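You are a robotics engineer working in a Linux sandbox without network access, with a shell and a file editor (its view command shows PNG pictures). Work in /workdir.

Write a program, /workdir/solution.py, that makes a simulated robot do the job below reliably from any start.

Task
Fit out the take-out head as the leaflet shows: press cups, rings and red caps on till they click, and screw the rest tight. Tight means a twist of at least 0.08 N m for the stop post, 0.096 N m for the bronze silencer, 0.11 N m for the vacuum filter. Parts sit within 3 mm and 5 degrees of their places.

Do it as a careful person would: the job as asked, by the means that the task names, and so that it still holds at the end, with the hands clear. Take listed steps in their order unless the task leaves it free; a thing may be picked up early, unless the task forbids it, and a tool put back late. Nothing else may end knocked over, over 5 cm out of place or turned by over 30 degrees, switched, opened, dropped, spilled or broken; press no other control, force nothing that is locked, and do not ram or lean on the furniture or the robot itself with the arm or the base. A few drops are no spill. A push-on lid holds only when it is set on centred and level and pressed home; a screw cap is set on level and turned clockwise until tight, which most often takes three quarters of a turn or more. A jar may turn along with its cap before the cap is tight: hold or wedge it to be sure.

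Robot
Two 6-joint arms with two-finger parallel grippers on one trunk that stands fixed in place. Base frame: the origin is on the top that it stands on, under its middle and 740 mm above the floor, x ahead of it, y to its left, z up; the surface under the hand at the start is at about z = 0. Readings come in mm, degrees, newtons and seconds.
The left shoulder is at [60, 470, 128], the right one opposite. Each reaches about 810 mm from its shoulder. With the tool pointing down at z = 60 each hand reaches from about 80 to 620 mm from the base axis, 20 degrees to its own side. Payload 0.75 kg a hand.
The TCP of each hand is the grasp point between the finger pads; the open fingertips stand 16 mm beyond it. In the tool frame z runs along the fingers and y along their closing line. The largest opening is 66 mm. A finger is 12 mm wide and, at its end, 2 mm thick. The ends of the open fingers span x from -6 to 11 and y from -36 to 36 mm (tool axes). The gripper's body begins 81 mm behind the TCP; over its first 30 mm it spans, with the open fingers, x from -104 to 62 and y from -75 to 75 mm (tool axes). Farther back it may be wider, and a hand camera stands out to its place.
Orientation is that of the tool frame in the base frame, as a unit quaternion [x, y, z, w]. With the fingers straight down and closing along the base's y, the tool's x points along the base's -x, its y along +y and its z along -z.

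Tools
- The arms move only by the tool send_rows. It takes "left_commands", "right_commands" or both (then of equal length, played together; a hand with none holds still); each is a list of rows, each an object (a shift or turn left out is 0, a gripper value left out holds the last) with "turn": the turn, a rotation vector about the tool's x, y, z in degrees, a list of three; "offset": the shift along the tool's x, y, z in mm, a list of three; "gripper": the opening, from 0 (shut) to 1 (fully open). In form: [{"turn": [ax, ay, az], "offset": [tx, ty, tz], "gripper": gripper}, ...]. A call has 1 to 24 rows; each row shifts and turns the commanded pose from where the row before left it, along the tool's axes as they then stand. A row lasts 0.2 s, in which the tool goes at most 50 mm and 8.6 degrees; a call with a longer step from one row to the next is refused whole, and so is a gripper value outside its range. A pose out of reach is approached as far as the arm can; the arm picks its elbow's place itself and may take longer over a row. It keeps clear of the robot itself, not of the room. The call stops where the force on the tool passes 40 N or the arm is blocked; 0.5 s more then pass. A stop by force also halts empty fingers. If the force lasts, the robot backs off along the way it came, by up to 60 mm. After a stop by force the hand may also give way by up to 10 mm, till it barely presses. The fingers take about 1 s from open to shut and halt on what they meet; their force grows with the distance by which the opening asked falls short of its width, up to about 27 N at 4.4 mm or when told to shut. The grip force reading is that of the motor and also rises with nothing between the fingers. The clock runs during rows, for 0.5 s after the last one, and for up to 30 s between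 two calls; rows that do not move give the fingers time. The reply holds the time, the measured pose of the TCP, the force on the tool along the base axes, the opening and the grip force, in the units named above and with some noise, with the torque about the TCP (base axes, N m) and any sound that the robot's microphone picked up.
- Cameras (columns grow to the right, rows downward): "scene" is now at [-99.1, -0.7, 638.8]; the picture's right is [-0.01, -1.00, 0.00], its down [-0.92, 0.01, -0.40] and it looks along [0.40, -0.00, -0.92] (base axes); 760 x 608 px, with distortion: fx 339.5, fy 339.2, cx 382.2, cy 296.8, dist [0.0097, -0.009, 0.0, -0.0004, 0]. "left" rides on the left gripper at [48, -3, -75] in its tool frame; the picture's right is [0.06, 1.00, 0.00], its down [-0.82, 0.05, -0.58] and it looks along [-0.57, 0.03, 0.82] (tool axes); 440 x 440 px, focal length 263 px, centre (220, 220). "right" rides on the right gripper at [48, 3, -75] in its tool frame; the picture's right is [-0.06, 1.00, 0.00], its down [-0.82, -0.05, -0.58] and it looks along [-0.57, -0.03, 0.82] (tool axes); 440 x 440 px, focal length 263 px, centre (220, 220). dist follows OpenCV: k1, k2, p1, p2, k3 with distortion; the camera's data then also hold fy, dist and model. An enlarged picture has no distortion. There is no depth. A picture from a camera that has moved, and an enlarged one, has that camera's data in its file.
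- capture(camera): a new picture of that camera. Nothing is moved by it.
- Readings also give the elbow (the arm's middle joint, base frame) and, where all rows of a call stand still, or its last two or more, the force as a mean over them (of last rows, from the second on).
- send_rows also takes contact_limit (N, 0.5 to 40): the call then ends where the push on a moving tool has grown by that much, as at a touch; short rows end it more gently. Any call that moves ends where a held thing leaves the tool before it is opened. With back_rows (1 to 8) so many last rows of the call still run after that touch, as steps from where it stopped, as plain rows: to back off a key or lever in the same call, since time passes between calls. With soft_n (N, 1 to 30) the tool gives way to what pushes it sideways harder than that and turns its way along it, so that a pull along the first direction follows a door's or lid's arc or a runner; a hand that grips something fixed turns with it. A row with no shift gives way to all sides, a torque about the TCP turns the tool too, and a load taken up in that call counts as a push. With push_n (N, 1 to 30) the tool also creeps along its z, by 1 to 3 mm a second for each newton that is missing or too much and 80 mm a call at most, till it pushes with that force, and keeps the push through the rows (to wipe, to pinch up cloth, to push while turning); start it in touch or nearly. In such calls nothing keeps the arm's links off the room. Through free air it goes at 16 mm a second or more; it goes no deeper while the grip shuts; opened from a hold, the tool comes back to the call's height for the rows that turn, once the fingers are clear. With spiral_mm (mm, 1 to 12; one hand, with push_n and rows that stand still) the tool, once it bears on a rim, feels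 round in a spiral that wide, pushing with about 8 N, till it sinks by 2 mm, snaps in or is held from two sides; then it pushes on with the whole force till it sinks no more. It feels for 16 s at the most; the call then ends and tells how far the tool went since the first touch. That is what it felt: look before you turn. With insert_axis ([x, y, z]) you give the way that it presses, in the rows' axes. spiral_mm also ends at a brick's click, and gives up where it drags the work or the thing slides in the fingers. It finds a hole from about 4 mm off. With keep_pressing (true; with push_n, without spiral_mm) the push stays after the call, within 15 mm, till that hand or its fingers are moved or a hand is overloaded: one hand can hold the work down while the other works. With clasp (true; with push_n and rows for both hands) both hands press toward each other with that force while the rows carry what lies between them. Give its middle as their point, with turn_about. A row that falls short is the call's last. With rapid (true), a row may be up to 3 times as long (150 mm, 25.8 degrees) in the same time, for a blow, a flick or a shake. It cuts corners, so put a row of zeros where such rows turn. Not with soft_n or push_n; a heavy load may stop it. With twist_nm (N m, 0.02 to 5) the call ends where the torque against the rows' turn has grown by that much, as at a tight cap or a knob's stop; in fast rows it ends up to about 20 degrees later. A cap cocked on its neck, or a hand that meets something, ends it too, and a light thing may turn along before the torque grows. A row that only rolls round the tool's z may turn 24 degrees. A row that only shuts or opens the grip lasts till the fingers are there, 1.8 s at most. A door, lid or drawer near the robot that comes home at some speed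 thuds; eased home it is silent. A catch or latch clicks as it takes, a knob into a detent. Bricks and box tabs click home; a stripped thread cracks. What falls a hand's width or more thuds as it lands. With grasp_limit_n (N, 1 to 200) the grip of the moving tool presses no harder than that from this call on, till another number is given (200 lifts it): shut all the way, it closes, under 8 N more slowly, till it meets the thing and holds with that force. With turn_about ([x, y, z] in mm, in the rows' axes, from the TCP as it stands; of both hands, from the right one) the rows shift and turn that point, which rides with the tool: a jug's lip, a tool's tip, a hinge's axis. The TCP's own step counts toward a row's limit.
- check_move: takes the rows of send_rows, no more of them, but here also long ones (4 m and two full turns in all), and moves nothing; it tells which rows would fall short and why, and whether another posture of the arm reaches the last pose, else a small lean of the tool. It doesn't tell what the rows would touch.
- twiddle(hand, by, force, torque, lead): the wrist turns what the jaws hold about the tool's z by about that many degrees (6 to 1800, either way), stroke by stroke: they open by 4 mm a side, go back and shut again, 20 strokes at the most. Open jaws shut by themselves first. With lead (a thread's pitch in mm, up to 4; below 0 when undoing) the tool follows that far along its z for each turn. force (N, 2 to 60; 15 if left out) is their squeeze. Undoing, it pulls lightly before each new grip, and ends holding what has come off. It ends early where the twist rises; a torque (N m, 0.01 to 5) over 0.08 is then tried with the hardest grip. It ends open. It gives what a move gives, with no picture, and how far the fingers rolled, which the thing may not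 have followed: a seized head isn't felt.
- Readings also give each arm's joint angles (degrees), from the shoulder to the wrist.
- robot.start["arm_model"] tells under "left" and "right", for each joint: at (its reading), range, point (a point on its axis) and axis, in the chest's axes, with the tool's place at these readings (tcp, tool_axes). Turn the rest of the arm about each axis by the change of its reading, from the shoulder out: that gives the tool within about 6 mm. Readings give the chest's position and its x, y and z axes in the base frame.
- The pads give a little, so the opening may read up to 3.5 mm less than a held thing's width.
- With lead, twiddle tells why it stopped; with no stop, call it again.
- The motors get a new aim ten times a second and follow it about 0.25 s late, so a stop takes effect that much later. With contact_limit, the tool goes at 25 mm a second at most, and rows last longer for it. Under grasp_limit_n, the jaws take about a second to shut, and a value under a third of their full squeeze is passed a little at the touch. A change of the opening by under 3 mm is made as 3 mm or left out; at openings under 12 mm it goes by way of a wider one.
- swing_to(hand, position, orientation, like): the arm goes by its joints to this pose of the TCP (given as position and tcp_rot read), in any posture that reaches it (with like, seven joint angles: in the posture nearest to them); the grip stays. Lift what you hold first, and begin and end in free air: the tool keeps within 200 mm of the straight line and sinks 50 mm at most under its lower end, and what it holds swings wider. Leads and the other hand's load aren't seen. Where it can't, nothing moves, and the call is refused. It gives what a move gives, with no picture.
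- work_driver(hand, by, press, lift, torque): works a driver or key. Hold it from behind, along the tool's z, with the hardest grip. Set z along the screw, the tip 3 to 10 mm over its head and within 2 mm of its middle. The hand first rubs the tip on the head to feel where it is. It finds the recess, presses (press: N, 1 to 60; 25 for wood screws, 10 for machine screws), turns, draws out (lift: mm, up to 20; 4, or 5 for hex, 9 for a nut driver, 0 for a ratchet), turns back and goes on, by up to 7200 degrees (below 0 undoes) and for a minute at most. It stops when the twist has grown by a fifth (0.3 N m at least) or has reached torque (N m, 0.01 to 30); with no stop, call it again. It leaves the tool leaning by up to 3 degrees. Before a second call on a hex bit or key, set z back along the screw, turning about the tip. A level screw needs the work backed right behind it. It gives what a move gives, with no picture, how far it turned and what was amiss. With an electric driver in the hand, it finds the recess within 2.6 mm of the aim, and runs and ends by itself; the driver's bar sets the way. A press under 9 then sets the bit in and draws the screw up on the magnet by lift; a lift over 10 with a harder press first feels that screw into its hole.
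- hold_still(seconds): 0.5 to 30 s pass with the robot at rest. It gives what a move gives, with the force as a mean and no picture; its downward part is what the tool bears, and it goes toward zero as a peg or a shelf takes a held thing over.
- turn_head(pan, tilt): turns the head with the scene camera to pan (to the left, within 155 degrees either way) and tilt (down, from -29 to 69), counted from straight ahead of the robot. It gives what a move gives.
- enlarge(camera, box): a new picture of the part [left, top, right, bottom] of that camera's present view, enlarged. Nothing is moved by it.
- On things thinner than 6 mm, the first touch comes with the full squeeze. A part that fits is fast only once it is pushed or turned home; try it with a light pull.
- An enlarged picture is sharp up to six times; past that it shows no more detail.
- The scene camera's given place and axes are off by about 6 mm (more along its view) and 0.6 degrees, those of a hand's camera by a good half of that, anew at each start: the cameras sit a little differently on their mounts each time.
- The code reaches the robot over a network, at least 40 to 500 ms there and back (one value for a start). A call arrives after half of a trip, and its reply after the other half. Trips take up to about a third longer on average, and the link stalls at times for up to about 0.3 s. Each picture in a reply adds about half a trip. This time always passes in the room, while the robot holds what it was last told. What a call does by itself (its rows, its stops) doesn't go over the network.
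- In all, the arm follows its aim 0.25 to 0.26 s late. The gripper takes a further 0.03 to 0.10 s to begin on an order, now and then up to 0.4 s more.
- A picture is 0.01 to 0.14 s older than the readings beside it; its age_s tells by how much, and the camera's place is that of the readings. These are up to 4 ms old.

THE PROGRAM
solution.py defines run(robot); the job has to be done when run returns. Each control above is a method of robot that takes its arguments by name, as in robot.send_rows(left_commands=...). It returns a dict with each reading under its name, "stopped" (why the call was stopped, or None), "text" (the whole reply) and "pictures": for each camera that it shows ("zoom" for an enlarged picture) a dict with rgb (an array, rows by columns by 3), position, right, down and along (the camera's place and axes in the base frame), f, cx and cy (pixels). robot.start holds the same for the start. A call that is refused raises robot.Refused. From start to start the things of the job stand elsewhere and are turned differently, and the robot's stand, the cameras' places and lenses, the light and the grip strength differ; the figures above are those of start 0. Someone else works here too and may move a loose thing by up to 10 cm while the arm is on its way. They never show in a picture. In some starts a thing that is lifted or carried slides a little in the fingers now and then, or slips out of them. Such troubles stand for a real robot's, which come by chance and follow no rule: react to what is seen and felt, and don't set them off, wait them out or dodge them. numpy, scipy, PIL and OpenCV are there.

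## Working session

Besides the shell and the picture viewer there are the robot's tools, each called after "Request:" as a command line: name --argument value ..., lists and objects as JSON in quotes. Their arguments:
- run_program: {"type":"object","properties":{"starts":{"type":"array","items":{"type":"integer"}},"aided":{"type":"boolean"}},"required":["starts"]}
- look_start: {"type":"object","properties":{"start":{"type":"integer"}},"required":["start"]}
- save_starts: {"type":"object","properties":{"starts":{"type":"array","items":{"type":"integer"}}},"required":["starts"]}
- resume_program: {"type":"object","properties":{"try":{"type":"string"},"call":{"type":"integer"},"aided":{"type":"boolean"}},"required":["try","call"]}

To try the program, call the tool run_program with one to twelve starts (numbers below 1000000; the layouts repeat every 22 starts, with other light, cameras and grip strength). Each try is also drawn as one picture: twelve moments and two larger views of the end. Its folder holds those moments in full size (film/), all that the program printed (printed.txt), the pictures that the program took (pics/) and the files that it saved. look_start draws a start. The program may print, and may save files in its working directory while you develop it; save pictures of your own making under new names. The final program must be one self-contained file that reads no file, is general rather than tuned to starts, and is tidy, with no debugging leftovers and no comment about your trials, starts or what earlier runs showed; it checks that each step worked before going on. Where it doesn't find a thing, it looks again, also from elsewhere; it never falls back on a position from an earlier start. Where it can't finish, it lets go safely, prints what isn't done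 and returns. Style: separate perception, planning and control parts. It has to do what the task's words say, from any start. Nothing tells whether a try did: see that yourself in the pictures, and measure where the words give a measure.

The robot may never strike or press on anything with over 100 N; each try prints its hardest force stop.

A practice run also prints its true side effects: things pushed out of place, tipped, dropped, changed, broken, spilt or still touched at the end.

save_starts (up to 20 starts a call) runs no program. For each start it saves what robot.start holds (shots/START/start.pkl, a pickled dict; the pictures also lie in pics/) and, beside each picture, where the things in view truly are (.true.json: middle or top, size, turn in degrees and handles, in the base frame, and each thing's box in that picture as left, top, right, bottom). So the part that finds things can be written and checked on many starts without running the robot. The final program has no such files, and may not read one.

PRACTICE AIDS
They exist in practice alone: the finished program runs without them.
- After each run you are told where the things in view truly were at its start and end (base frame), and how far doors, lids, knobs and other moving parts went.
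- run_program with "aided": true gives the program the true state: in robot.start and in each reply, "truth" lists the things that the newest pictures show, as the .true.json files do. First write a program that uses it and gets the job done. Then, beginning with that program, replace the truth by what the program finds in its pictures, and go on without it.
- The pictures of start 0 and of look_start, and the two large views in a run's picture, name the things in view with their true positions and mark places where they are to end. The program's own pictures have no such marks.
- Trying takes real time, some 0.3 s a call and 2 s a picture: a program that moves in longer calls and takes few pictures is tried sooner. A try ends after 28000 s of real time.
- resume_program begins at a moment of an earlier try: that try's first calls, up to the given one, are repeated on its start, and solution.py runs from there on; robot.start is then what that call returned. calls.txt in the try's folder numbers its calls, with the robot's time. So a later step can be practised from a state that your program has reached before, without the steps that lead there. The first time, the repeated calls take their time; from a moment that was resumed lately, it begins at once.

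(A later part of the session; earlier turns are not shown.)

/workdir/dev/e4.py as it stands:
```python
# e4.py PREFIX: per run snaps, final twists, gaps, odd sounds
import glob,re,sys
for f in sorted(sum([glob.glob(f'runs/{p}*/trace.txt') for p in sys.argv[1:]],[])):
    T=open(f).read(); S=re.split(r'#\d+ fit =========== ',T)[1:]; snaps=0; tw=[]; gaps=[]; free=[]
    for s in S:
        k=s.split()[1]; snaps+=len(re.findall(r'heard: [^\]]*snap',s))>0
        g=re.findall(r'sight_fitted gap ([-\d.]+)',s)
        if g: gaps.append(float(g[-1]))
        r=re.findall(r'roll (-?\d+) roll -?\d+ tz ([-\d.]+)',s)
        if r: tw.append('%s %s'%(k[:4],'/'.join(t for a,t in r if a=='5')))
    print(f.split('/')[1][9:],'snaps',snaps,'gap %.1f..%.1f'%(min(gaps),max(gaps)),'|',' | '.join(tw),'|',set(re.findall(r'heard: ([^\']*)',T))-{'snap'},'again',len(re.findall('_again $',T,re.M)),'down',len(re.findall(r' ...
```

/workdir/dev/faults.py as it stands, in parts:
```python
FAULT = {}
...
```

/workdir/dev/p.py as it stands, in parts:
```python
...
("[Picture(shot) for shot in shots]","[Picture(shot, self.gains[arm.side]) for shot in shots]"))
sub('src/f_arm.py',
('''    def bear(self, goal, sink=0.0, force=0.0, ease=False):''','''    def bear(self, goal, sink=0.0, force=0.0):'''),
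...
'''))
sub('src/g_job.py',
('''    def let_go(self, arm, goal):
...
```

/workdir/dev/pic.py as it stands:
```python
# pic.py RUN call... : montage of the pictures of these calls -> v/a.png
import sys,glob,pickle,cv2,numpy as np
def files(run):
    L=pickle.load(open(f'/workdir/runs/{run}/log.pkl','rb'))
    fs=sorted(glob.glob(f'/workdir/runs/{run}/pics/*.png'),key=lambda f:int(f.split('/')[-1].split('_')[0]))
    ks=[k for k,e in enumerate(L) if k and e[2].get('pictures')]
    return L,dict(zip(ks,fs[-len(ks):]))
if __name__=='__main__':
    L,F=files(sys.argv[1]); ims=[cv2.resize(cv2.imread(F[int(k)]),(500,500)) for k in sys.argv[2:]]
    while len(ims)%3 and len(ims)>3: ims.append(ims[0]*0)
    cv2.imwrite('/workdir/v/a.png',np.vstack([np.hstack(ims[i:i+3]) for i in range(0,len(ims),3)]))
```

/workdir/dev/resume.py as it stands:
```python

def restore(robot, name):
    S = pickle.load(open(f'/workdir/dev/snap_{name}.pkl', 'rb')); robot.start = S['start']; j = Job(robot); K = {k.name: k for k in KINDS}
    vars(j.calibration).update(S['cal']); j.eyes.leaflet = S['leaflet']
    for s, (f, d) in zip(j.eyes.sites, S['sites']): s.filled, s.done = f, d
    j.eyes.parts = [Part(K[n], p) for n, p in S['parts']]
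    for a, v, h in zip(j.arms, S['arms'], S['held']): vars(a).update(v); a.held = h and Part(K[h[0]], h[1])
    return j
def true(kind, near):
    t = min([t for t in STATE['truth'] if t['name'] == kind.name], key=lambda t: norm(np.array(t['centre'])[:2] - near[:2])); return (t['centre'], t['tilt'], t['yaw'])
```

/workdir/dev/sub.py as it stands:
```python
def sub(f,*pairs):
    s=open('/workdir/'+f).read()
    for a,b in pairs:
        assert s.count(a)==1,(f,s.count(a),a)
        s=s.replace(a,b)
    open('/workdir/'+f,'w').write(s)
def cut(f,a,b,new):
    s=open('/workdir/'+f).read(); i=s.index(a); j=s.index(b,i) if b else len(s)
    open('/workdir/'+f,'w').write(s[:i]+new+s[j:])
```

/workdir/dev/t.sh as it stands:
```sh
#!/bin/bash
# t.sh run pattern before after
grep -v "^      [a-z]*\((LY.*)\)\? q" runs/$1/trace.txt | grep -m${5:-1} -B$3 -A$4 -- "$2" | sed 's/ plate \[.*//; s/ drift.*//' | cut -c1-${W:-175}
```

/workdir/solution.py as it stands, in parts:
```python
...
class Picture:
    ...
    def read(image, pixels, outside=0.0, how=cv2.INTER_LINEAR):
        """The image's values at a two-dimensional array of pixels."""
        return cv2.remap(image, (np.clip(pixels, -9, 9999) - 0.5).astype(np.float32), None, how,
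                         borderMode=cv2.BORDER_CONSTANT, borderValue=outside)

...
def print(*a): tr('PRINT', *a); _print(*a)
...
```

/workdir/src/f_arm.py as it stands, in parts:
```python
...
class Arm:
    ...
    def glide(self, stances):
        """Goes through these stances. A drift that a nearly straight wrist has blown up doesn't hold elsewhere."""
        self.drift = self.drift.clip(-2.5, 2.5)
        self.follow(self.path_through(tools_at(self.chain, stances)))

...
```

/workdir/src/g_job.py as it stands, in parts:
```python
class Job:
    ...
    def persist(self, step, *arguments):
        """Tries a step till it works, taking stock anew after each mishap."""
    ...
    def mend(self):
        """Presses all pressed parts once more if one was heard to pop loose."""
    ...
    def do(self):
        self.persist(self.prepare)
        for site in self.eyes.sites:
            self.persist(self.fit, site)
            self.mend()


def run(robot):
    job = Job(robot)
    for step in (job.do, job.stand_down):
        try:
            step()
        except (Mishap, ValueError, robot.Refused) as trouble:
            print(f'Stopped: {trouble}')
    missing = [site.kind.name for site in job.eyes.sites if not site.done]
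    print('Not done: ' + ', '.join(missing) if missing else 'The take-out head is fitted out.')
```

Request:
run_program --starts '[883,1100,1102,1104,1107,1110,1112,1114,1116,1118,1119,1120]'

```text
start 883: the program ran to its end; ended at 1103 s after 746 calls; force stops 0; side effects: none; picture: runs/039_start883/film.png
truly, at the start (base frame, mm): take-out head plate middle [180.0, -80.0, 25.0], turned -66.0 degrees; suction cup middle [233.0, 369.0, 13.0], turned -61.0 degrees; centring ring middle [152.0, -288.0, 18.0], turned -87.0 degrees; suction cup middle [316.0, 278.0, 13.0], turned -110.0 degrees; centring ring middle [67.0, -341.0, 18.0], turned -92.0 degrees; suction cup middle [265.0, 267.0, 13.0], turned -120.0 degrees; centring ring middle [220.0, -276.0, 18.0], turned -64.0 degrees; suction cup middle [246.0, 161.0, 13.0], turned -119.0 degrees; centring ring middle [282.0, -377.0, 18.0], turned -123.0 degrees; blanking cap middle [322.0, 190.0, 10.0], turned -72.0 degrees; stop post middle [146.0, 213.0, 21.0], turned -63.0 degrees; blanking cap middle [117.0, 161.0, 10.0], turned -91.0 degrees; stop post middle [1.0, 120.0, 21.0], turned -107.0 degrees; bronze silencer middle [71.0, -268.0, 19.0], turned -98.0 degrees; vacuum filter middle [45.0, 164.0, 20.0], turned -87.0 degrees; insulating tape middle [580.0, -570.0, 10.0], turned -90.0 degrees
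truly, at the end (base frame, mm): take-out head plate middle [186.0, -79.0, 25.0], turned -67.0 degrees; suction cup middle [120.0, 4.0, 52.0], turned -118.0 degrees; centring ring middle [173.0, -122.0, 50.0], turned -76.0 degrees; suction cup middle [147.0, -59.0, 52.0], turned -159.0 degrees; centring ring middle [147.0, -59.0, 50.0], turned -91.0 degrees; suction cup middle [173.0, -122.0, 52.0], turned 173.0 degrees; centring ring middle [200.0, -184.0, 50.0], turned -44.0 degrees; suction cup middle [200.0, -184.0, 52.0], turned -177.0 degrees; centring ring middle [120.0, 4.0, 50.0], turned -32.0 degrees; blanking cap middle [210.0, -45.0, 42.0], turned -71.0 degrees; stop post middle [170.0, 49.0, 53.0], turned 84.0 degrees; blanking cap middle [228.0, -85.0, 42.0], turned -67.0 degrees; stop post middle [268.0, -179.0, 53.0], turned 21.0 degrees; bronze silencer middle [247.0, -131.0, 51.0], turned 27.0 degrees; vacuum filter middle [191.0, -1.0, 52.0], turned 80.0 degrees; insulating tape middle [580.0, -570.0, 10.0], turned -90.0 degrees
The bronze silencer took a twist of 0.20 N m; 0.096 are needed.
The vacuum filter took a twist of 0.20 N m; 0.11 are needed.
The stop post took a twist of 0.26 N m; 0.08 are needed.
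The stop post took a twist of 0.21 N m; 0.08 are needed.
The take-out head is fitted out.
cpu 50 s

start 1100: the program ran to its end; ended at 975 s after 660 calls; force stops 0; side effects: none; picture: runs/039_start1100/film.png
truly, at the start (base frame, mm): take-out head plate middle [144.0, -1.0, 25.0], turned -98.0 degrees; suction cup middle [362.0, 200.0, 13.0], turned -55.0 degrees; centring ring middle [143.0, -203.0, 18.0], turned -83.0 degrees; suction cup middle [129.0, 252.0, 13.0], turned -112.0 degrees; centring ring middle [127.0, -278.0, 18.0], turned -79.0 degrees; suction cup middle [307.0, 150.0, 13.0], turned -70.0 degrees; centring ring middle [199.0, -272.0, 18.0], turned -95.0 degrees; suction cup middle [230.0, 175.0, 13.0], turned -91.0 degrees; centring ring middle [252.0, -345.0, 18.0], turned -75.0 degrees; blanking cap middle [183.0, 224.0, 10.0], turned -83.0 degrees; stop post middle [49.0, 195.0, 21.0], turned -124.0 degrees; blanking cap middle [265.0, 135.0, 10.0], turned -91.0 degrees; stop post middle [141.0, 174.0, 21.0], turned -116.0 degrees; bronze silencer middle [212.0, -215.0, 19.0], turned -57.0 degrees; vacuum filter middle [207.0, 333.0, 20.0], turned -93.0 degrees; leaflet middle [468.0, -148.0, 133.0], turned -108.0 degrees
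truly, at the end (base frame, mm): take-out head plate middle [147.0, -2.0, 25.0], turned -98.0 degrees; suction cup middle [133.0, 103.0, 52.0], turned -91.0 degrees; centring ring middle [106.0, -99.0, 50.0], turned -71.0 degrees; suction cup middle [124.0, 35.0, 52.0], turned -119.0 degrees; centring ring middle [115.0, -32.0, 50.0], turned -51.0 degrees; suction cup middle [115.0, -32.0, 52.0], turned -131.0 degrees; centring ring middle [124.0, 35.0, 50.0], turned -67.0 degrees; suction cup middle [106.0, -99.0, 52.0], turned -80.0 degrees; centring ring middle [133.0, 103.0, 50.0], turned -55.0 degrees; blanking cap middle [186.0, 15.0, 42.0], turned -92.0 degrees; stop post middle [199.0, 116.0, 53.0], turned 51.0 degrees; blanking cap middle [180.0, -29.0, 42.0], turned -110.0 degrees; stop post middle [166.0, -130.0, 53.0], turned 59.0 degrees; bronze silencer middle [173.0, -78.0, 51.0], turned 110.0 degrees; vacuum filter middle [192.0, 62.0, 52.0], turned 28.0 degrees; insulating tape middle [580.0, -570.0, 10.0], turned -90.0 degrees
The bronze silencer took a twist of 0.17 N m; 0.096 are needed.
The vacuum filter took a twist of 0.18 N m; 0.11 are needed.
The stop post took a twist of 0.19 N m; 0.08 are needed.
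The stop post took a twist of 0.17 N m; 0.08 are needed.
The take-out head is fitted out.
cpu 52 s

start 1102: the program ran to its end; ended at 1426 s after 793 calls; force stops 0; side effects: none; picture: runs/039_start1102/film.png
truly, at the start (base frame, mm): take-out head plate middle [171.0, 8.0, 25.0], turned -78.0 degrees; suction cup middle [202.0, 422.0, 13.0], turned -80.0 degrees; centring ring middle [126.0, -229.0, 18.0], turned -57.0 degrees; suction cup middle [210.0, 319.0, 13.0], turned -64.0 degrees; centring ring middle [51.0, -339.0, 18.0], turned -58.0 degrees; suction cup middle [220.0, 266.0, 13.0], turned -90.0 degrees; centring ring middle [249.0, -194.0, 18.0], turned -116.0 degrees; suction cup middle [300.0, 90.0, 13.0], turned -115.0 degrees; centring ring middle [244.0, -270.0, 18.0], turned -102.0 degrees; blanking cap middle [135.0, 289.0, 10.0], turned -109.0 degrees; stop post middle [70.0, 197.0, 21.0], turned -116.0 degrees; blanking cap middle [230.0, 187.0, 10.0], turned -123.0 degrees; stop post middle [101.0, 246.0, 21.0], turned -97.0 degrees; bronze silencer middle [62.0, -264.0, 19.0], turned -96.0 degrees; vacuum filter middle [75.0, 319.0, 20.0], turned -96.0 degrees; insulating tape middle [580.0, -520.0, 10.0], turned -90.0 degrees
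truly, at the end (base frame, mm): take-out head plate middle [172.0, 9.0, 25.0], turned -78.0 degrees; suction cup middle [123.0, 102.0, 52.0], turned -141.0 degrees; centring ring middle [152.0, -30.0, 50.0], turned -54.0 degrees; suction cup middle [137.0, 36.0, 52.0], turned -99.0 degrees; centring ring middle [123.0, 102.0, 50.0], turned -134.0 degrees; suction cup middle [152.0, -30.0, 52.0], turned -116.0 degrees; centring ring middle [167.0, -97.0, 50.0], turned -97.0 degrees; suction cup middle [167.0, -97.0, 52.0], turned -109.0 degrees; centring ring middle [137.0, 36.0, 50.0], turned -67.0 degrees; blanking cap middle [202.0, 38.0, 42.0], turned -84.0 degrees; stop post middle [234.0, -104.0, 53.0], turned 61.0 degrees; blanking cap middle [212.0, -5.0, 42.0], turned -137.0 degrees; stop post middle [180.0, 138.0, 53.0], turned 63.0 degrees; bronze silencer middle [223.0, -54.0, 51.0], turned 31.0 degrees; vacuum filter middle [192.0, 85.0, 52.0], turned 68.0 degrees; insulating tape middle [580.0, -520.0, 10.0], turned -90.0 degrees
The bronze silencer took a twist of 0.22 N m; 0.096 are needed.
The vacuum filter took a twist of 0.16 N m; 0.11 are needed.
The stop post took a twist of 0.23 N m; 0.08 are needed.
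The stop post took a twist of 0.24 N m; 0.08 are needed.
The take-out head is fitted out.
cpu 49 s

start 1104: the program ran to its end; ended at 1146 s after 721 calls; force stops 0; side effects: none; picture: runs/039_start1104/film.png
truly, at the start (base frame, mm): take-out head plate middle [169.0, -45.0, 25.0], turned -80.0 degrees; suction cup middle [274.0, 348.0, 13.0], turned -86.0 degrees; centring ring middle [190.0, -264.0, 18.0], turned -92.0 degrees; suction cup middle [245.0, 308.0, 13.0], turned -98.0 degrees; centring ring middle [80.0, -342.0, 18.0], turned -58.0 degrees; suction cup middle [240.0, 228.0, 13.0], turned -104.0 degrees; centring ring middle [284.0, -277.0, 18.0], turned -78.0 degrees; suction cup middle [165.0, 136.0, 13.0], turned -91.0 degrees; centring ring middle [171.0, -373.0, 18.0], turned -90.0 degrees; blanking cap middle [81.0, 194.0, 10.0], turned -116.0 degrees; stop post middle [21.0, 202.0, 21.0], turned -113.0 degrees; blanking cap middle [176.0, 216.0, 10.0], turned -99.0 degrees; stop post middle [125.0, 168.0, 21.0], turned -106.0 degrees; bronze silencer middle [106.0, -255.0, 19.0], turned -50.0 degrees; vacuum filter middle [166.0, 284.0, 20.0], turned -53.0 degrees; leaflet middle [409.0, 73.0, 133.0], turned -96.0 degrees
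truly, at the end (base frame, mm): take-out head plate middle [173.0, -46.0, 25.0], turned -81.0 degrees; suction cup middle [129.0, 51.0, 52.0], turned -125.0 degrees; centring ring middle [161.0, -151.0, 50.0], turned -78.0 degrees; suction cup middle [140.0, -17.0, 52.0], turned -95.0 degrees; centring ring middle [140.0, -17.0, 50.0], turned -58.0 degrees; suction cup middle [150.0, -84.0, 52.0], turned 55.0 degrees; centring ring middle [150.0, -84.0, 50.0], turned -44.0 degrees; suction cup middle [161.0, -151.0, 52.0], turned 82.0 degrees; centring ring middle [129.0, 51.0, 50.0], turned -50.0 degrees; blanking cap middle [205.0, -18.0, 42.0], turned -152.0 degrees; stop post middle [189.0, 82.0, 53.0], turned 64.0 degrees; blanking cap middle [212.0, -62.0, 42.0], turned 59.0 degrees; stop post middle [228.0, -163.0, 53.0], turned -42.0 degrees; bronze silencer middle [220.0, -111.0, 51.0], turned 90.0 degrees; vacuum filter middle [197.0, 29.0, 52.0], turned 87.0 degrees; insulating tape middle [580.0, -570.0, 10.0], turned -90.0 degrees
The bronze silencer took a twist of 0.17 N m; 0.096 are needed.
The vacuum filter took a twist of 0.20 N m; 0.11 are needed.
The stop post took a twist of 0.18 N m; 0.08 are needed.
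The stop post took a twist of 0.15 N m; 0.08 are needed.
The take-out head is fitted out.
cpu 57 s

start 1107: the program ran to its end; ended at 1383 s after 832 calls; force stops 0; side effects: none; picture: runs/039_start1107/film.png
truly, at the start (base frame, mm): take-out head plate middle [179.0, 25.0, 25.0], turned -107.0 degrees; suction cup middle [254.0, 430.0, 13.0], turned -72.0 degrees; centring ring middle [168.0, -178.0, 18.0], turned -91.0 degrees; suction cup middle [357.0, 302.0, 13.0], turned -118.0 degrees; centring ring middle [114.0, -292.0, 18.0], turned -117.0 degrees; suction cup middle [390.0, 223.0, 13.0], turned -57.0 degrees; centring ring middle [241.0, -183.0, 18.0], turned -96.0 degrees; suction cup middle [267.0, 258.0, 13.0], turned -87.0 degrees; centring ring middle [249.0, -301.0, 18.0], turned -103.0 degrees; blanking cap middle [278.0, 216.0, 10.0], turned -119.0 degrees; stop post middle [205.0, 226.0, 21.0], turned -117.0 degrees; blanking cap middle [54.0, 176.0, 10.0], turned -93.0 degrees; stop post middle [88.0, 263.0, 21.0], turned -119.0 degrees; bronze silencer middle [74.0, -199.0, 19.0], turned -56.0 degrees; vacuum filter middle [59.0, 325.0, 20.0], turned -68.0 degrees; insulating tape middle [580.0, -470.0, 10.0], turned -90.0 degrees
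truly, at the end (base frame, mm): take-out head plate middle [182.0, 22.0, 25.0], turned -107.0 degrees; suction cup middle [185.0, 128.0, 52.0], turned -130.0 degrees; centring ring middle [125.0, -67.0, 50.0], turned -64.0 degrees; suction cup middle [165.0, 63.0, 52.0], turned -165.0 degrees; centring ring middle [165.0, 63.0, 50.0], turned 165.0 degrees; suction cup middle [145.0, -2.0, 52.0], turned 135.0 degrees; centring ring middle [145.0, -2.0, 50.0], turned -74.0 degrees; suction cup middle [125.0, -67.0, 52.0], turned -125.0 degrees; centring ring middle [185.0, 128.0, 50.0], turned -162.0 degrees; blanking cap middle [210.0, -9.0, 42.0], turned -160.0 degrees; stop post middle [179.0, -107.0, 53.0], turned -110.0 degrees; blanking cap middle [223.0, 33.0, 42.0], turned -74.0 degrees; stop post middle [253.0, 130.0, 53.0], turned 55.0 degrees; bronze silencer middle [195.0, -57.0, 51.0], turned 79.0 degrees; vacuum filter middle [237.0, 78.0, 52.0], turned -41.0 degrees; insulating tape middle [580.0, -470.0, 10.0], turned -90.0 degrees
Setback: the suction cup is not between the fingers
The bronze silencer took a twist of 0.18 N m; 0.096 are needed.
The vacuum filter took a twist of 0.19 N m; 0.11 are needed.
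The stop post took a twist of 0.17 N m; 0.08 are needed.
The stop post took a twist of 0.16 N m; 0.08 are needed.
The take-out head is fitted out.
cpu 50 s

start 1110: the program ran to its end; ended at 1203 s after 725 calls; force stops 0; side effects: none; picture: runs/039_start1110/film.png
truly, at the start (base frame, mm): take-out head plate middle [183.0, -47.0, 25.0], turned -60.0 degrees; suction cup middle [189.0, 312.0, 13.0], turned -67.0 degrees; centring ring middle [158.0, -259.0, 18.0], turned -85.0 degrees; suction cup middle [182.0, 261.0, 13.0], turned -98.0 degrees; centring ring middle [49.0, -274.0, 18.0], turned -95.0 degrees; suction cup middle [289.0, 257.0, 13.0], turned -76.0 degrees; centring ring middle [295.0, -273.0, 18.0], turned -84.0 degrees; suction cup middle [281.0, 170.0, 13.0], turned -55.0 degrees; centring ring middle [223.0, -245.0, 18.0], turned -107.0 degrees; blanking cap middle [233.0, 137.0, 10.0], turned -76.0 degrees; stop post middle [15.0, 184.0, 21.0], turned -77.0 degrees; blanking cap middle [117.0, 211.0, 10.0], turned -119.0 degrees; stop post middle [1.0, 104.0, 21.0], turned -115.0 degrees; bronze silencer middle [124.0, -328.0, 19.0], turned -126.0 degrees; vacuum filter middle [83.0, 310.0, 20.0], turned -107.0 degrees; leaflet middle [471.0, -75.0, 133.0], turned -88.0 degrees
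truly, at the end (base frame, mm): take-out head plate middle [185.0, -47.0, 25.0], turned -61.0 degrees; suction cup middle [111.0, 28.0, 52.0], turned -100.0 degrees; centring ring middle [177.0, -91.0, 50.0], turned -76.0 degrees; suction cup middle [177.0, -91.0, 52.0], turned -96.0 degrees; centring ring middle [144.0, -31.0, 50.0], turned -107.0 degrees; suction cup middle [144.0, -31.0, 52.0], turned -115.0 degrees; centring ring middle [111.0, 28.0, 50.0], turned -40.0 degrees; suction cup middle [210.0, -150.0, 52.0], turned -64.0 degrees; centring ring middle [210.0, -150.0, 50.0], turned -98.0 degrees; blanking cap middle [227.0, -49.0, 42.0], turned -72.0 degrees; stop post middle [157.0, 79.0, 53.0], turned 94.0 degrees; blanking cap middle [206.0, -11.0, 42.0], turned -115.0 degrees; stop post middle [277.0, -138.0, 53.0], turned -68.0 degrees; bronze silencer middle [252.0, -93.0, 51.0], turned 28.0 degrees; vacuum filter middle [183.0, 31.0, 52.0], turned 44.0 degrees; insulating tape middle [580.0, -570.0, 10.0], turned -90.0 degrees
The bronze silencer took a twist of 0.16 N m; 0.096 are needed.
The vacuum filter took a twist of 0.18 N m; 0.11 are needed.
The stop post took a twist of 0.23 N m; 0.08 are needed.
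The stop post took a twist of 0.12 N m; 0.08 are needed.
The take-out head is fitted out.
cpu 53 s

start 1112: the program ran to its end; ended at 1292 s after 769 calls; force stops 0; side effects: none; picture: runs/039_start1112/film.png
truly, at the start (base frame, mm): take-out head plate middle [178.0, -86.0, 25.0], turned -63.0 degrees; suction cup middle [381.0, 304.0, 13.0], turned -55.0 degrees; centring ring middle [91.0, -286.0, 18.0], turned -122.0 degrees; suction cup middle [270.0, 286.0, 13.0], turned -59.0 degrees; centring ring middle [182.0, -283.0, 18.0], turned -89.0 degrees; suction cup middle [300.0, 236.0, 13.0], turned -73.0 degrees; centring ring middle [282.0, -298.0, 18.0], turned -102.0 degrees; suction cup middle [237.0, 99.0, 13.0], turned -120.0 degrees; centring ring middle [193.0, -365.0, 18.0], turned -121.0 degrees; blanking cap middle [256.0, 173.0, 10.0], turned -70.0 degrees; stop post middle [74.0, 186.0, 21.0], turned -69.0 degrees; blanking cap middle [170.0, 199.0, 10.0], turned -95.0 degrees; stop post middle [25.0, 168.0, 21.0], turned -120.0 degrees; bronze silencer middle [21.0, -244.0, 19.0], turned -69.0 degrees; vacuum filter middle [160.0, 282.0, 20.0], turned -87.0 degrees; leaflet middle [472.0, -37.0, 133.0], turned -104.0 degrees
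truly, at the end (base frame, mm): take-out head plate middle [181.0, -86.0, 25.0], turned -64.0 degrees; suction cup middle [111.0, -7.0, 52.0], turned -115.0 degrees; centring ring middle [171.0, -129.0, 50.0], turned -130.0 degrees; suction cup middle [141.0, -68.0, 52.0], turned -67.0 degrees; centring ring middle [201.0, -190.0, 50.0], turned -46.0 degrees; suction cup middle [171.0, -129.0, 52.0], turned -93.0 degrees; centring ring middle [141.0, -68.0, 50.0], turned -90.0 degrees; suction cup middle [201.0, -190.0, 52.0], turned -125.0 degrees; centring ring middle [111.0, -7.0, 50.0], turned -78.0 degrees; blanking cap middle [223.0, -90.0, 42.0], turned -79.0 degrees; stop post middle [268.0, -181.0, 53.0], turned 131.0 degrees; blanking cap middle [203.0, -50.0, 42.0], turned -100.0 degrees; stop post middle [158.0, 41.0, 53.0], turned 54.0 degrees; bronze silencer middle [245.0, -135.0, 51.0], turned 42.0 degrees; vacuum filter middle [182.0, -7.0, 52.0], turned 49.0 degrees; insulating tape middle [580.0, -570.0, 10.0], turned -90.0 degrees
The bronze silencer took a twist of 0.19 N m; 0.096 are needed.
The vacuum filter took a twist of 0.22 N m; 0.11 are needed.
The stop post took a twist of 0.14 N m; 0.08 are needed.
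The stop post took a twist of 0.15 N m; 0.08 are needed.
The take-out head is fitted out.
cpu 56 s

start 1114: the program ran to its end; ended at 1221 s after 778 calls; force stops 0; side effects: none; picture: runs/039_start1114/film.png
truly, at the start (base frame, mm): take-out head plate middle [163.0, 9.0, 25.0], turned -92.0 degrees; suction cup middle [277.0, 400.0, 13.0], turned -85.0 degrees; centring ring middle [149.0, -188.0, 18.0], turned -85.0 degrees; suction cup middle [329.0, 327.0, 13.0], turned -114.0 degrees; centring ring middle [106.0, -332.0, 18.0], turned -102.0 degrees; suction cup middle [279.0, 309.0, 13.0], turned -79.0 degrees; centring ring middle [212.0, -177.0, 18.0], turned -88.0 degrees; suction cup middle [274.0, 146.0, 13.0], turned -103.0 degrees; centring ring middle [291.0, -257.0, 18.0], turned -112.0 degrees; blanking cap middle [66.0, 240.0, 10.0], turned -115.0 degrees; stop post middle [21.0, 177.0, 21.0], turned -59.0 degrees; blanking cap middle [64.0, 139.0, 10.0], turned -59.0 degrees; stop post middle [107.0, 253.0, 21.0], turned -84.0 degrees; bronze silencer middle [53.0, -199.0, 19.0], turned -87.0 degrees; vacuum filter middle [169.0, 374.0, 20.0], turned -89.0 degrees; insulating tape middle [580.0, -520.0, 10.0], turned -90.0 degrees
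truly, at the end (base frame, mm): take-out head plate middle [165.0, 10.0, 25.0], turned -92.0 degrees; suction cup middle [138.0, 44.0, 52.0], turned -147.0 degrees; centring ring middle [134.0, -92.0, 50.0], turned -49.0 degrees; suction cup middle [140.0, 112.0, 52.0], turned -110.0 degrees; centring ring middle [140.0, 112.0, 50.0], turned -178.0 degrees; suction cup middle [136.0, -24.0, 52.0], turned -168.0 degrees; centring ring middle [136.0, -24.0, 50.0], turned -115.0 degrees; suction cup middle [134.0, -92.0, 52.0], turned -7.0 degrees; centring ring middle [138.0, 44.0, 50.0], turned -79.0 degrees; blanking cap middle [202.0, 30.0, 42.0], turned -49.0 degrees; stop post middle [198.0, -115.0, 53.0], turned 128.0 degrees; blanking cap middle [201.0, -14.0, 42.0], turned -60.0 degrees; stop post middle [205.0, 132.0, 53.0], turned 76.0 degrees; bronze silencer middle [199.0, -64.0, 51.0], turned 53.0 degrees; vacuum filter middle [203.0, 78.0, 52.0], turned -115.0 degrees; insulating tape middle [580.0, -520.0, 10.0], turned -90.0 degrees
Setback: the suction cup is not between the fingers
Setback: right arm: stopped in row 10 (right hand): the held thing left the tool; the commanded pose is now the measured one
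The bronze silencer took a twist of 0.17 N m; 0.096 are needed.
The vacuum filter took a twist of 0.21 N m; 0.11 are needed.
The stop post took a twist of 0.16 N m; 0.08 are needed.
The stop post took a twist of 0.19 N m; 0.08 are needed.
The take-out head is fitted out.
cpu 48 s

start 1116: the program ran to its end; ended at 1105 s after 723 calls; force stops 0; side effects: none; picture: runs/039_start1116/film.png
truly, at the start (base frame, mm): take-out head plate middle [123.0, -40.0, 25.0], turned -89.0 degrees; suction cup middle [211.0, 356.0, 13.0], turned -113.0 degrees; centring ring middle [270.0, -229.0, 18.0], turned -88.0 degrees; suction cup middle [130.0, 223.0, 13.0], turned -72.0 degrees; centring ring middle [127.0, -260.0, 18.0], turned -128.0 degrees; suction cup middle [294.0, 97.0, 13.0], turned -73.0 degrees; centring ring middle [181.0, -350.0, 18.0], turned -71.0 degrees; suction cup middle [128.0, 173.0, 13.0], turned -94.0 degrees; centring ring middle [341.0, -339.0, 18.0], turned -79.0 degrees; blanking cap middle [57.0, 255.0, 10.0], turned -82.0 degrees; stop post middle [219.0, 115.0, 21.0], turned -60.0 degrees; blanking cap middle [61.0, 185.0, 10.0], turned -70.0 degrees; stop post middle [14.0, 155.0, 21.0], turned -120.0 degrees; bronze silencer middle [42.0, -254.0, 19.0], turned -105.0 degrees; vacuum filter middle [180.0, 283.0, 20.0], turned -106.0 degrees; leaflet middle [433.0, 28.0, 133.0], turned -86.0 degrees
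truly, at the end (base frame, mm): take-out head plate middle [128.0, -40.0, 25.0], turned -89.0 degrees; suction cup middle [98.0, 62.0, 52.0], turned -162.0 degrees; centring ring middle [101.0, -74.0, 50.0], turned -52.0 degrees; suction cup middle [99.0, -6.0, 52.0], turned -86.0 degrees; centring ring middle [102.0, -142.0, 50.0], turned -116.0 degrees; suction cup middle [102.0, -142.0, 52.0], turned -40.0 degrees; centring ring middle [99.0, -6.0, 50.0], turned -29.0 degrees; suction cup middle [101.0, -74.0, 52.0], turned -65.0 degrees; centring ring middle [98.0, 62.0, 50.0], turned -19.0 degrees; blanking cap middle [164.0, -17.0, 42.0], turned -87.0 degrees; stop post middle [167.0, -163.0, 53.0], turned 93.0 degrees; blanking cap middle [165.0, -61.0, 42.0], turned -41.0 degrees; stop post middle [161.0, 85.0, 53.0], turned 52.0 degrees; bronze silencer middle [166.0, -111.0, 51.0], turned 26.0 degrees; vacuum filter middle [162.0, 31.0, 52.0], turned 22.0 degrees; insulating tape middle [580.0, -570.0, 10.0], turned -90.0 degrees
The bronze silencer took a twist of 0.18 N m; 0.096 are needed.
The vacuum filter took a twist of 0.18 N m; 0.11 are needed.
The stop post took a twist of 0.20 N m; 0.08 are needed.
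The stop post took a twist of 0.22 N m; 0.08 are needed.
The take-out head is fitted out.
cpu 54 s

start 1118: the program ran to its end; ended at 1403 s after 780 calls; force stops 0; side effects: none; picture: runs/039_start1118/film.png
truly, at the start (base frame, mm): take-out head plate middle [177.0, -12.0, 25.0], turned -82.0 degrees; suction cup middle [358.0, 378.0, 13.0], turned -91.0 degrees; centring ring middle [52.0, -230.0, 18.0], turned -59.0 degrees; suction cup middle [198.0, 321.0, 13.0], turned -57.0 degrees; centring ring middle [115.0, -334.0, 18.0], turned -59.0 degrees; suction cup middle [224.0, 168.0, 13.0], turned -107.0 degrees; centring ring middle [229.0, -251.0, 18.0], turned -98.0 degrees; suction cup middle [175.0, 171.0, 13.0], turned -106.0 degrees; centring ring middle [330.0, -195.0, 18.0], turned -103.0 degrees; blanking cap middle [261.0, 291.0, 10.0], turned -51.0 degrees; stop post middle [66.0, 156.0, 21.0], turned -112.0 degrees; blanking cap middle [224.0, 261.0, 10.0], turned -101.0 degrees; stop post middle [55.0, 212.0, 21.0], turned -80.0 degrees; bronze silencer middle [1.0, -156.0, 19.0], turned -96.0 degrees; vacuum filter middle [84.0, 328.0, 20.0], turned -105.0 degrees; insulating tape middle [580.0, -520.0, 10.0], turned -90.0 degrees
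truly, at the end (base frame, mm): take-out head plate middle [181.0, -10.0, 25.0], turned -82.0 degrees; suction cup middle [138.0, 86.0, 52.0], turned 178.0 degrees; centring ring middle [158.0, -48.0, 50.0], turned -73.0 degrees; suction cup middle [148.0, 19.0, 52.0], turned -89.0 degrees; centring ring middle [138.0, 86.0, 50.0], turned -43.0 degrees; suction cup middle [158.0, -48.0, 52.0], turned -125.0 degrees; centring ring middle [168.0, -115.0, 50.0], turned -76.0 degrees; suction cup middle [168.0, -115.0, 52.0], turned 40.0 degrees; centring ring middle [148.0, 19.0, 50.0], turned -37.0 degrees; blanking cap middle [214.0, 17.0, 42.0], turned -97.0 degrees; stop post middle [235.0, -128.0, 53.0], turned -138.0 degrees; blanking cap middle [220.0, -27.0, 42.0], turned -120.0 degrees; stop post middle [199.0, 118.0, 53.0], turned 92.0 degrees; bronze silencer middle [227.0, -76.0, 51.0], turned -8.0 degrees; vacuum filter middle [207.0, 64.0, 52.0], turned -103.0 degrees; insulating tape middle [580.0, -520.0, 10.0], turned -90.0 degrees
The bronze silencer took a twist of 0.18 N m; 0.096 are needed.
The vacuum filter took a twist of 0.21 N m; 0.11 are needed.
The stop post took a twist of 0.18 N m; 0.08 are needed.
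The stop post took a twist of 0.18 N m; 0.08 are needed.
The take-out head is fitted out.
cpu 57 s

start 1119: the program ran to its end; ended at 1270 s after 754 calls; force stops 0; side effects: none; picture: runs/039_start1119/film.png
truly, at the start (base frame, mm): take-out head plate middle [185.0, 59.0, 25.0], turned -117.0 degrees; suction cup middle [153.0, 376.0, 13.0], turned -98.0 degrees; centring ring middle [154.0, -182.0, 18.0], turned -102.0 degrees; suction cup middle [283.0, 382.0, 13.0], turned -98.0 degrees; centring ring middle [156.0, -307.0, 18.0], turned -95.0 degrees; suction cup middle [273.0, 333.0, 13.0], turned -85.0 degrees; centring ring middle [268.0, -170.0, 18.0], turned -106.0 degrees; suction cup middle [277.0, 244.0, 13.0], turned -124.0 degrees; centring ring middle [238.0, -254.0, 18.0], turned -113.0 degrees; blanking cap middle [133.0, 277.0, 10.0], turned -56.0 degrees; stop post middle [98.0, 315.0, 21.0], turned -104.0 degrees; blanking cap middle [83.0, 251.0, 10.0], turned -90.0 degrees; stop post middle [9.0, 185.0, 21.0], turned -90.0 degrees; bronze silencer middle [68.0, -185.0, 19.0], turned -114.0 degrees; vacuum filter middle [51.0, 322.0, 20.0], turned -116.0 degrees; insulating tape middle [580.0, -470.0, 10.0], turned -90.0 degrees
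truly, at the end (base frame, mm): take-out head plate middle [188.0, 58.0, 25.0], turned -117.0 degrees; suction cup middle [179.0, 101.0, 52.0], turned -128.0 degrees; centring ring middle [117.0, -20.0, 50.0], turned -91.0 degrees; suction cup middle [210.0, 162.0, 52.0], turned -112.0 degrees; centring ring middle [210.0, 162.0, 50.0], turned -61.0 degrees; suction cup middle [148.0, 41.0, 52.0], turned -101.0 degrees; centring ring middle [148.0, 41.0, 50.0], turned -82.0 degrees; suction cup middle [117.0, -20.0, 52.0], turned -163.0 degrees; centring ring middle [179.0, 101.0, 50.0], turned -60.0 degrees; blanking cap middle [231.0, 61.0, 42.0], turned -54.0 degrees; stop post middle [277.0, 152.0, 53.0], turned 67.0 degrees; blanking cap middle [210.0, 22.0, 42.0], turned -64.0 degrees; stop post middle [164.0, -68.0, 53.0], turned 108.0 degrees; bronze silencer middle [187.0, -22.0, 51.0], turned 25.0 degrees; vacuum filter middle [253.0, 104.0, 52.0], turned 34.0 degrees; insulating tape middle [580.0, -470.0, 10.0], turned -90.0 degrees
The bronze silencer took a twist of 0.18 N m; 0.096 are needed.
The vacuum filter took a twist of 0.27 N m; 0.11 are needed.
The stop post took a twist of 0.18 N m; 0.08 are needed.
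The stop post took a twist of 0.24 N m; 0.08 are needed.
The take-out head is fitted out.
cpu 51 s

start 1120: the program ran to its end; ended at 1327 s after 805 calls; force stops 0; side effects: none; picture: runs/039_start1120/film.png
truly, at the start (base frame, mm): take-out head plate middle [162.0, -11.0, 25.0], turned -75.0 degrees; suction cup middle [235.0, 374.0, 13.0], turned -68.0 degrees; centring ring middle [120.0, -218.0, 18.0], turned -71.0 degrees; suction cup middle [300.0, 311.0, 13.0], turned -58.0 degrees; centring ring middle [98.0, -329.0, 18.0], turned -84.0 degrees; suction cup middle [141.0, 277.0, 13.0], turned -116.0 degrees; centring ring middle [256.0, -207.0, 18.0], turned -84.0 degrees; suction cup middle [262.0, 203.0, 13.0], turned -88.0 degrees; centring ring middle [238.0, -313.0, 18.0], turned -56.0 degrees; blanking cap middle [219.0, 239.0, 10.0], turned -125.0 degrees; stop post middle [30.0, 104.0, 21.0], turned -84.0 degrees; blanking cap middle [159.0, 208.0, 10.0], turned -68.0 degrees; stop post middle [99.0, 170.0, 21.0], turned -123.0 degrees; bronze silencer middle [193.0, -227.0, 19.0], turned -75.0 degrees; vacuum filter middle [76.0, 253.0, 20.0], turned -112.0 degrees; insulating tape middle [580.0, -570.0, 10.0], turned -90.0 degrees
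truly, at the end (base frame, mm): take-out head plate middle [167.0, -12.0, 25.0], turned -76.0 degrees; suction cup middle [115.0, 80.0, 52.0], turned -122.0 degrees; centring ring middle [164.0, -118.0, 50.0], turned -74.0 degrees; suction cup middle [131.0, 14.0, 52.0], turned -65.0 degrees; centring ring middle [131.0, 14.0, 50.0], turned -75.0 degrees; suction cup middle [148.0, -52.0, 52.0], turned -131.0 degrees; centring ring middle [148.0, -52.0, 50.0], turned -75.0 degrees; suction cup middle [164.0, -118.0, 52.0], turned 174.0 degrees; centring ring middle [115.0, 80.0, 50.0], turned 137.0 degrees; blanking cap middle [196.0, 18.0, 42.0], turned -146.0 degrees; stop post middle [232.0, -124.0, 53.0], turned 72.0 degrees; blanking cap middle [207.0, -25.0, 42.0], turned -73.0 degrees; stop post middle [172.0, 117.0, 53.0], turned 37.0 degrees; bronze silencer middle [219.0, -73.0, 51.0], turned 86.0 degrees; vacuum filter middle [185.0, 65.0, 52.0], turned 50.0 degrees; insulating tape middle [580.0, -570.0, 10.0], turned -90.0 degrees
The bronze silencer took a twist of 0.18 N m; 0.096 are needed.
The vacuum filter took a twist of 0.20 N m; 0.11 are needed.
The stop post took a twist of 0.16 N m; 0.08 are needed.
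The stop post took a twist of 0.14 N m; 0.08 are needed.
The take-out head is fitted out.
cpu 43 s
```

```bash
cd /workdir; python3 dev/e4.py 039 | cut -c1-150; W=150 dev/t.sh 039_start1114 "left the tool; the c" 6 40 | grep -v "plan_route\|reachable\|bear\|settle"
```

```text
1100 snaps 10 gap -0.6..0.7 | sile 0.17/0.20/0.27 | filt 0.16/0.22/0.17/0.36 | post 0.23/0.24 | post 0.20/0.22 | set() again 0 down 3
1102 snaps 10 gap -1.1..0.7 | sile 0.24/0.29 | filt 0.21/0.21/0.21 | post 0.23/0.31 | post 0.24/0.33 | set() again 1 down 3
1104 snaps 10 gap -0.5..0.7 | sile 0.12/0.18/0.18/0.38 | filt 0.19/0.24/0.32 | post 0.19/0.26 | post 0.12/0.12/0.36 | set() again 0 down 4
1107 snaps 10 gap -0.5..1.1 | sile 0.22/0.21/0.25 | filt 0.21/0.23/0.26 | post 0.19/0.21/0.25 | post 0.14/0.13/0.20/0.16/0.31 | set() again 2 down 3
1110 snaps 10 gap -0.4..1.0 | sile 0.21/0.15/0.25 | filt 0.20/0.19/0.27 | post 0.13/0.25/0.44 | post 0.10/0.11/0.15/0.32 | set() again 0 down 4
1112 snaps 10 gap -0.9..0.5 | sile 0.17/0.26/0.26 | filt 0.21/0.22/0.36 | post 0.20/0.17/0.17 | post 0.17/0.20/0.22 | set() again 0 down 5
1114 snaps 10 gap -0.2..0.8 | sile 0.15/0.20/0.23/0.26 | filt 0.29/0.22 | post 0.19/0.18/0.25 | post 0.21/0.26 | set() again 1 down 3
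1116 snaps 10 gap -0.5..0.7 | sile 0.20/0.25 | filt 0.14/0.17/0.24/0.36 | post 0.20/0.29 | post 0.23/0.30 | set() again 0 down 4
1118 snaps 10 gap -0.3..0.5 | sile 0.22/0.24 | filt 0.22/0.29 | post 0.15/0.30 | post 0.17/0.28 | set() again 1 down 3
1119 snaps 10 gap -0.9..0.9 | sile 0.13/0.25/0.28 | filt 0.25/0.22/0.47 | post 0.22/0.15/0.31 | post 0.22/0.35 | set() again 0 down 3
1120 snaps 10 gap -1.5..0.5 | sile 0.25/0.21 | filt 0.25/0.24 | post 0.16/0.18/0.19/0.28 | post 0.16/0.13/0.25 | set() again 1 down 3
883 snaps 10 gap -0.6..0.7 | sile 0.15/0.28/0.30 | filt 0.19/0.26/0.27 | post 0.21/0.39 | post 0.27/0.23 | set() again 0 down 4
   #530 sight_around silencer q0.98 [  55.1 -198.1   19.7] moved [0.17 1.18 0.72] n=5
   #534 sight_again silencer q0.98 [  54.5 -198.1   20. ] sup 0.99 len 132 m 208 w 1.00 step [-0.6  -0.    0.24  0.13 -0.03 -0.  ]
      >> #536 ['stopped in row 10 (right hand): the held thing left the tool; the commanded pose is now the measured one']
PRINT Setback: right arm: stopped in row 10 (right hand): the held thing left the tool; the commanded pose is now the measured one
   #542 sight_plate scene True sup 0.97 len 885 m 1187 w 1.00 step [-0.37 -0.63  0.13  0.09  0.4   1.  ]
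   #542 survey
#543 fit =========== bronze silencer (36, -72) t=787
#543 pick silencer q0.98 [  59.8 -199.8   19.1]
   #547 sight_around silencer q0.97 [  60.1 -198.6   19.7] moved [0.25 1.21 0.62] n=4
   #549 sight_again silencer q0.97 [  59.5 -198.6   20.1] sup 0.99 len 132 m 209 w 1.00 step [-0.63  0.01  0.34  0.09  0.07  0.  ]
   #551 pick right w 19.4 held [-0.3   0.   27.04] pivot 0
   #551 plan_stroke (np.int64(150), np.int64(-150))
   #555 sight_held True foot [-0.38 -0.1  27.08] pivot 0.3 sup 0.92 len 95 m 178 w 1.00 step [-0.   -0.01  0.01 -0.01 -0.01  0.  ]
   #555 sight_plate right True sup 0.95 len 236 m 286 w 1.00 step [ 0.92  0.24  0.48 -0.07 -0.08  0.  ]
   #559 sight_held True foot [-0.39 -0.12 27.14] pivot 0.2 sup 0.92 len 94 m 178 w 1.00 step [-0.01  0.    0.01  0.01  0.02  0.  ]
   #564 roll 300 roll -150 tz 0.00 z 61.7 w 19.4
   #567 roll -300 roll 150 tz -0.05 z 61.8 w 31.5
   #569 roll 300 roll -150 tz 0.01 z 60.9 w 19.4
   #571 roll -300 roll 149 tz 0.02 z 60.9 w 31.2
   #573 roll 300 roll -150 tz -0.01 z 60.1 w 19.4
   #575 roll -300 roll 149 tz -0.04 z 60.4 w 31.5
      >> #577 ['stopped in row 10 (right hand): the torque grew by the amount asked; the commanded pose is now the measured one']
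   #577 roll 300 roll -19 tz -0.21 z 59.8 w 19.4
   #578 roll 5 roll -22 tz 0.15 z 59.8 w 19.4
   #579 roll 5 roll -27 tz 0.20 z 59.8 w 19.4
   #580 roll 5 roll -31 tz 0.23 z 59.8 w 19.4
   #581 roll 5 roll -36 tz 0.26 z 59.8 w 19.4
PRINT The bronze silencer took a twist of 0.17 N m; 0.096 are needed.
   #585 sight_plate right True sup 0.98 len 334 m 498 w 1.00 step [-0.23 -0.49 -0.56  0.1   0.27 -0.05]
   #585 sight_fitted gap -0.13 best 0.90
#586 fit =========== vacuum filter (36, 70) t=866
```

```bash
cd /workdir; W=150 dev/t.sh 038_start901 "#149 fit" 0 50 | grep -v "plan_route\|reachable\|bear\|settle"; sed -n 88,104p runs/038_start901/trace.txt | grep "cup"; python3 dev/pic.py 038_start901 78 80 83
```

```text
#149 fit =========== suction cup (-28, -34) t=260
#149 pick cup q0.67 [318.7  54.1  11.7]
   #155 sight_around cup(LY 0.1) q0.97 [321.6  58.9  10.9] moved [ 2.97  4.87 -0.83] n=13
   #161 sight_around cup(LY 0.1) q0.97 [321.3  59.1  11.2] moved [-0.31  0.15  0.25] n=13
   #167 sight_again cup(LY 0.1) q0.97 [321.3  59.3  10.3] sup 0.97 len 147 m 197 w 1.00 step [ 1.01  0.17  0.1   0.22 -0.74  0.  ]
   #169 pick left w 12.2 held [-9.04 -0.    8.5 ] pivot 95
#170 set_down left for left
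   #173 sight_held True foot [-9.35  1.01  8.25] pivot 94.6 sup 0.98 len 121 m 178 w 0.68 step [-0.01  0.   -0.01  0.01 -0.   -0.  ]
   #180 set_down cup(LY 0.0) q1.00 [372. 420.  11.]
#181 pick cup(LY 0.0) q1.00 [372. 420.  11.]
   #185 sight_around cup(LY 0.1) q1.00 [373.3 421.6  10.9] moved [ 1.25  1.62 -0.06] n=13
   #193 sight_again cup(LY 0.1) q1.00 [373.3 421.6  11. ] sup 1.00 len 69 m 127 w 1.00 step [-0.04 -0.07  0.04 -0.06 -0.17 -0.  ]
   #195 pick left w 12.0 held [-5.01  0.   19.59] pivot 35
#196 set_down left for left
   #201 sight_held True foot [ 0.62 -0.02 22.25] pivot 19.2 sup 0.99 len 67 m 122 w 0.68 step [-0.04 -0.05  0.04 -0.11  0.09 -0.  ]
   #206 set_down cup q1.00 [372.  420.   12.5]
#207 pick cup q1.00 [372.  420.   12.5]
   #211 sight_around cup q0.98 [372.1 414.6  14.5] moved [ 0.13 -5.43  1.96] n=13
   #213 sight_again cup q0.98 [371.4 414.8  15. ] sup 1.00 len 89 m 143 w 1.00 step [-0.68  0.23  0.57 -0.03 -0.16 -0.  ]
   #215 pick left w 11.8 held [ 1.91  0.   19.94] pivot 0
#216 set_down left for right
      cup q1.00 [217.3 305.1  12.6]
      cup q1.00 [149.8 183.2  12.6]
      cup q1.00 [335.2 330.9  12.4]
      cup(LY 0.1) q0.93 [320.8  58.7  11.7]
```

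```bash
cd /workdir; grep -l "plate is not where it was" runs/0{2[1-9],3[0-9]}_start*/printed.txt; python3 - <<'E'
import sys; sys.path.insert(0,'dev')
from sub import sub
sub('src/f_arm.py',
('''"""Goes through these stances. A drift that a nearly straight wrist has blown up doesn't hold elsewhere."""''',
 '''"""Goes through these stances. A large drift holds only near a straight wrist, so it is left behind."""'''))
sub('src/g_job.py',
('''            self.mend()

''','''            self.mend()

    def finish(self):
        self.persist(self.stand_down)

'''),
('''    for step in (job.do, job.stand_down):
        try:
            step()
        except (Mishap, ValueError, robot.Refused) as trouble:
            print(f'Stopped: {trouble}')
''','''    for step in (job.do, job.finish):
        try:
            step()
        except Mishap as mishap:
            print(f'Stopped: {mishap}')
'''))
E
tail -42 src/g_job.py; cat src/*.py > solution.py; python3 -c "import ast;ast.parse(open('solution.py').read())"; python3 -m pyflakes solution.py 2>&1 | head; awk 'length>120' solution.py | wc -l; grep -n -i "open(\|pickle\|truth\|trace\|debug\|start [0-9]\|trial\|sleep" solution.py; wc solution.py
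python3 - <<'E'
import ast,re
s=open('/workdir/solution.py').read()
t=ast.parse(s)
names=[n.name for n in ast.walk(t) if isinstance(n,(ast.FunctionDef,ast.ClassDef))]
names+=[x.id for n in t.body if isinstance(n,ast.Assign) for tg in n.targets for x in ast.walk(tg) if isinstance(x,ast.Name)]
print('unused:',[n for n in set(names) if len(re.findall(r'\b'+n+r'\b',s))<2])
E
```

```text
runs/027_start7/printed.txt

    def persist(self, step, *arguments):
        """Tries a step till it works, taking stock anew after each mishap."""
        for attempt in range(self.ATTEMPTS):
            self.setbacks = attempt
            try:
                if attempt:
                    self.stand_down()
                    self.survey()
                return step(*arguments)
            except (Mishap, ValueError, self.robot.Refused) as mishap:
                print(f'Setback: {mishap}')
        raise Mishap('no attempt is left')

    def mend(self):
        """Presses all pressed parts once more if one was heard to pop loose."""
        if any(arm.pops for arm in self.arms):
            for arm in self.arms:
                arm.pops = 0
            for site in uncovered(self.eyes.sites):
                if site.done and not site.kind.twist:
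                    self.persist(self.fit, site)

    def do(self):
        self.persist(self.prepare)
        for site in self.eyes.sites:
            self.persist(self.fit, site)
            self.mend()

    def finish(self):
        self.persist(self.stand_down)


def run(robot):
    job = Job(robot)
    for step in (job.do, job.finish):
        try:
            step()
        except Mishap as mishap:
            print(f'Stopped: {mishap}')
    missing = [site.kind.name for site in job.eyes.sites if not site.done]
    print('Not done: ' + ', '.join(missing) if missing else 'The take-out head is fitted out.')
python3.13: No module named pyflakes
0
 1955 10784 92630 solution.py
unused: ['PLATE_BOTTOM', 'pointing_down', 'run', 'yaw_of']
```

```bash
cd /workdir; grep -n "pointing_down\|yaw_of\|PLATE_BOTTOM" src/*.py dev/dbg.py dev/faults.py dev/resume.py; cat runs/027_start7/printed.txt | head -20; grep -c "inject\|FAULT\|fault" runs/027_start7/solution.py; W=170 dev/t.sh 027_start7 "plate is not where" 12 8
```

```text
src/a_geom.py:59:def pointing_down(position, yaw):
src/a_geom.py:64:def yaw_of(tool):
src/b_things.py:176:PLATE_TOP, PLATE_BOTTOM, PLATE_HALF = 32.0, 20.0, np.array([55.6, 139.45])
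Setback: the suction cup has slipped out of the fingers
Setback: the plate is not where it was
Setback: the plate is not where it was
Setback: the centring ring has slipped out of the fingers
Setback: the blanking cap has slipped out of the fingers
Setback: the bronze silencer has slipped out of the fingers
Setback: the stop post is not on its pin
Setback: the stop post has slipped out of the fingers
Setback: the stop post is not where it was
not done []
cpu 85 s
17
   #195 reachable left roll 0 lean 0 place None clr 26.9 cost -11.0 rank 0
   #197 plan_route n 18 clr 56 to [199. -11. 135.   0.   0.  -0.]
   #199 settle miss [ 1.17 -1.64 -0.23]
   #200 sight_around cup q0.98 [250.5 434.6  12.9] moved [-3.97  1.08  0.45] n=11
   #205 settle miss [0.41 0.29 1.08]
   #206 sight_again cup q0.98 [250.7 433.9  12.4] sup 1.00 len 88 m 150 w 1.00 step [ 0.17 -0.62 -0.53  0.08 -0.01 -0.  ]
   #208 pick left w 12.3 held [ 0.77 -0.   24.41] pivot 0
   #209 reachable left roll 0 lean 0 place None clr 8.4 cost -8.4 rank 0
   #209 plan_route n 14 clr 49 to [360. -70. 135.   0.   0.   0.]
   #211 settle miss [ 2.7   2.72 -0.9 ]
   #213 sight_held True foot [ 0.61  0.36 26.07] pivot -2.0 sup 0.93 len 81 m 108 w 0.68 step [ 0.01  0.01 -0.02  0.03  0.01 -0.  ]
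   #213 sight_plate left False sup 0.94 len 62 m 133 w 1.00 step [-0.93 -0.31  0.18 -0.05  0.04 -0.13]
PRINT Setback: the plate is not where it was
#214 set_down left for left
   #214 reachable left roll 0 lean 0 place [300.  24.   0.] clr 27.3 cost -34.0 rank 0
   #215 plan_route n 6 clr 45 to [506. -62. 135.   0.   0.  -2.]
   #217 settle miss [ 0.24 -0.72 -1.29]
   #218 sight_held True foot [ 0.55  0.35 26.19] pivot -2.0 sup 0.99 len 82 m 104 w 0.69 step [ 0.01  0.   -0.01 -0.03 -0.02 -0.  ]
   #219 settle miss [0.88 0.33 1.59]
   #220 bear {'sink': 2.5} [0.06 1.66 1.72] F [-5.3, 7.9, 2.4] w 12.3
   #221 bear {'sink': 2.5} [ 0.34  1.37 -1.07] F [-1.2, 0.8, 7.0] w 12.3
```

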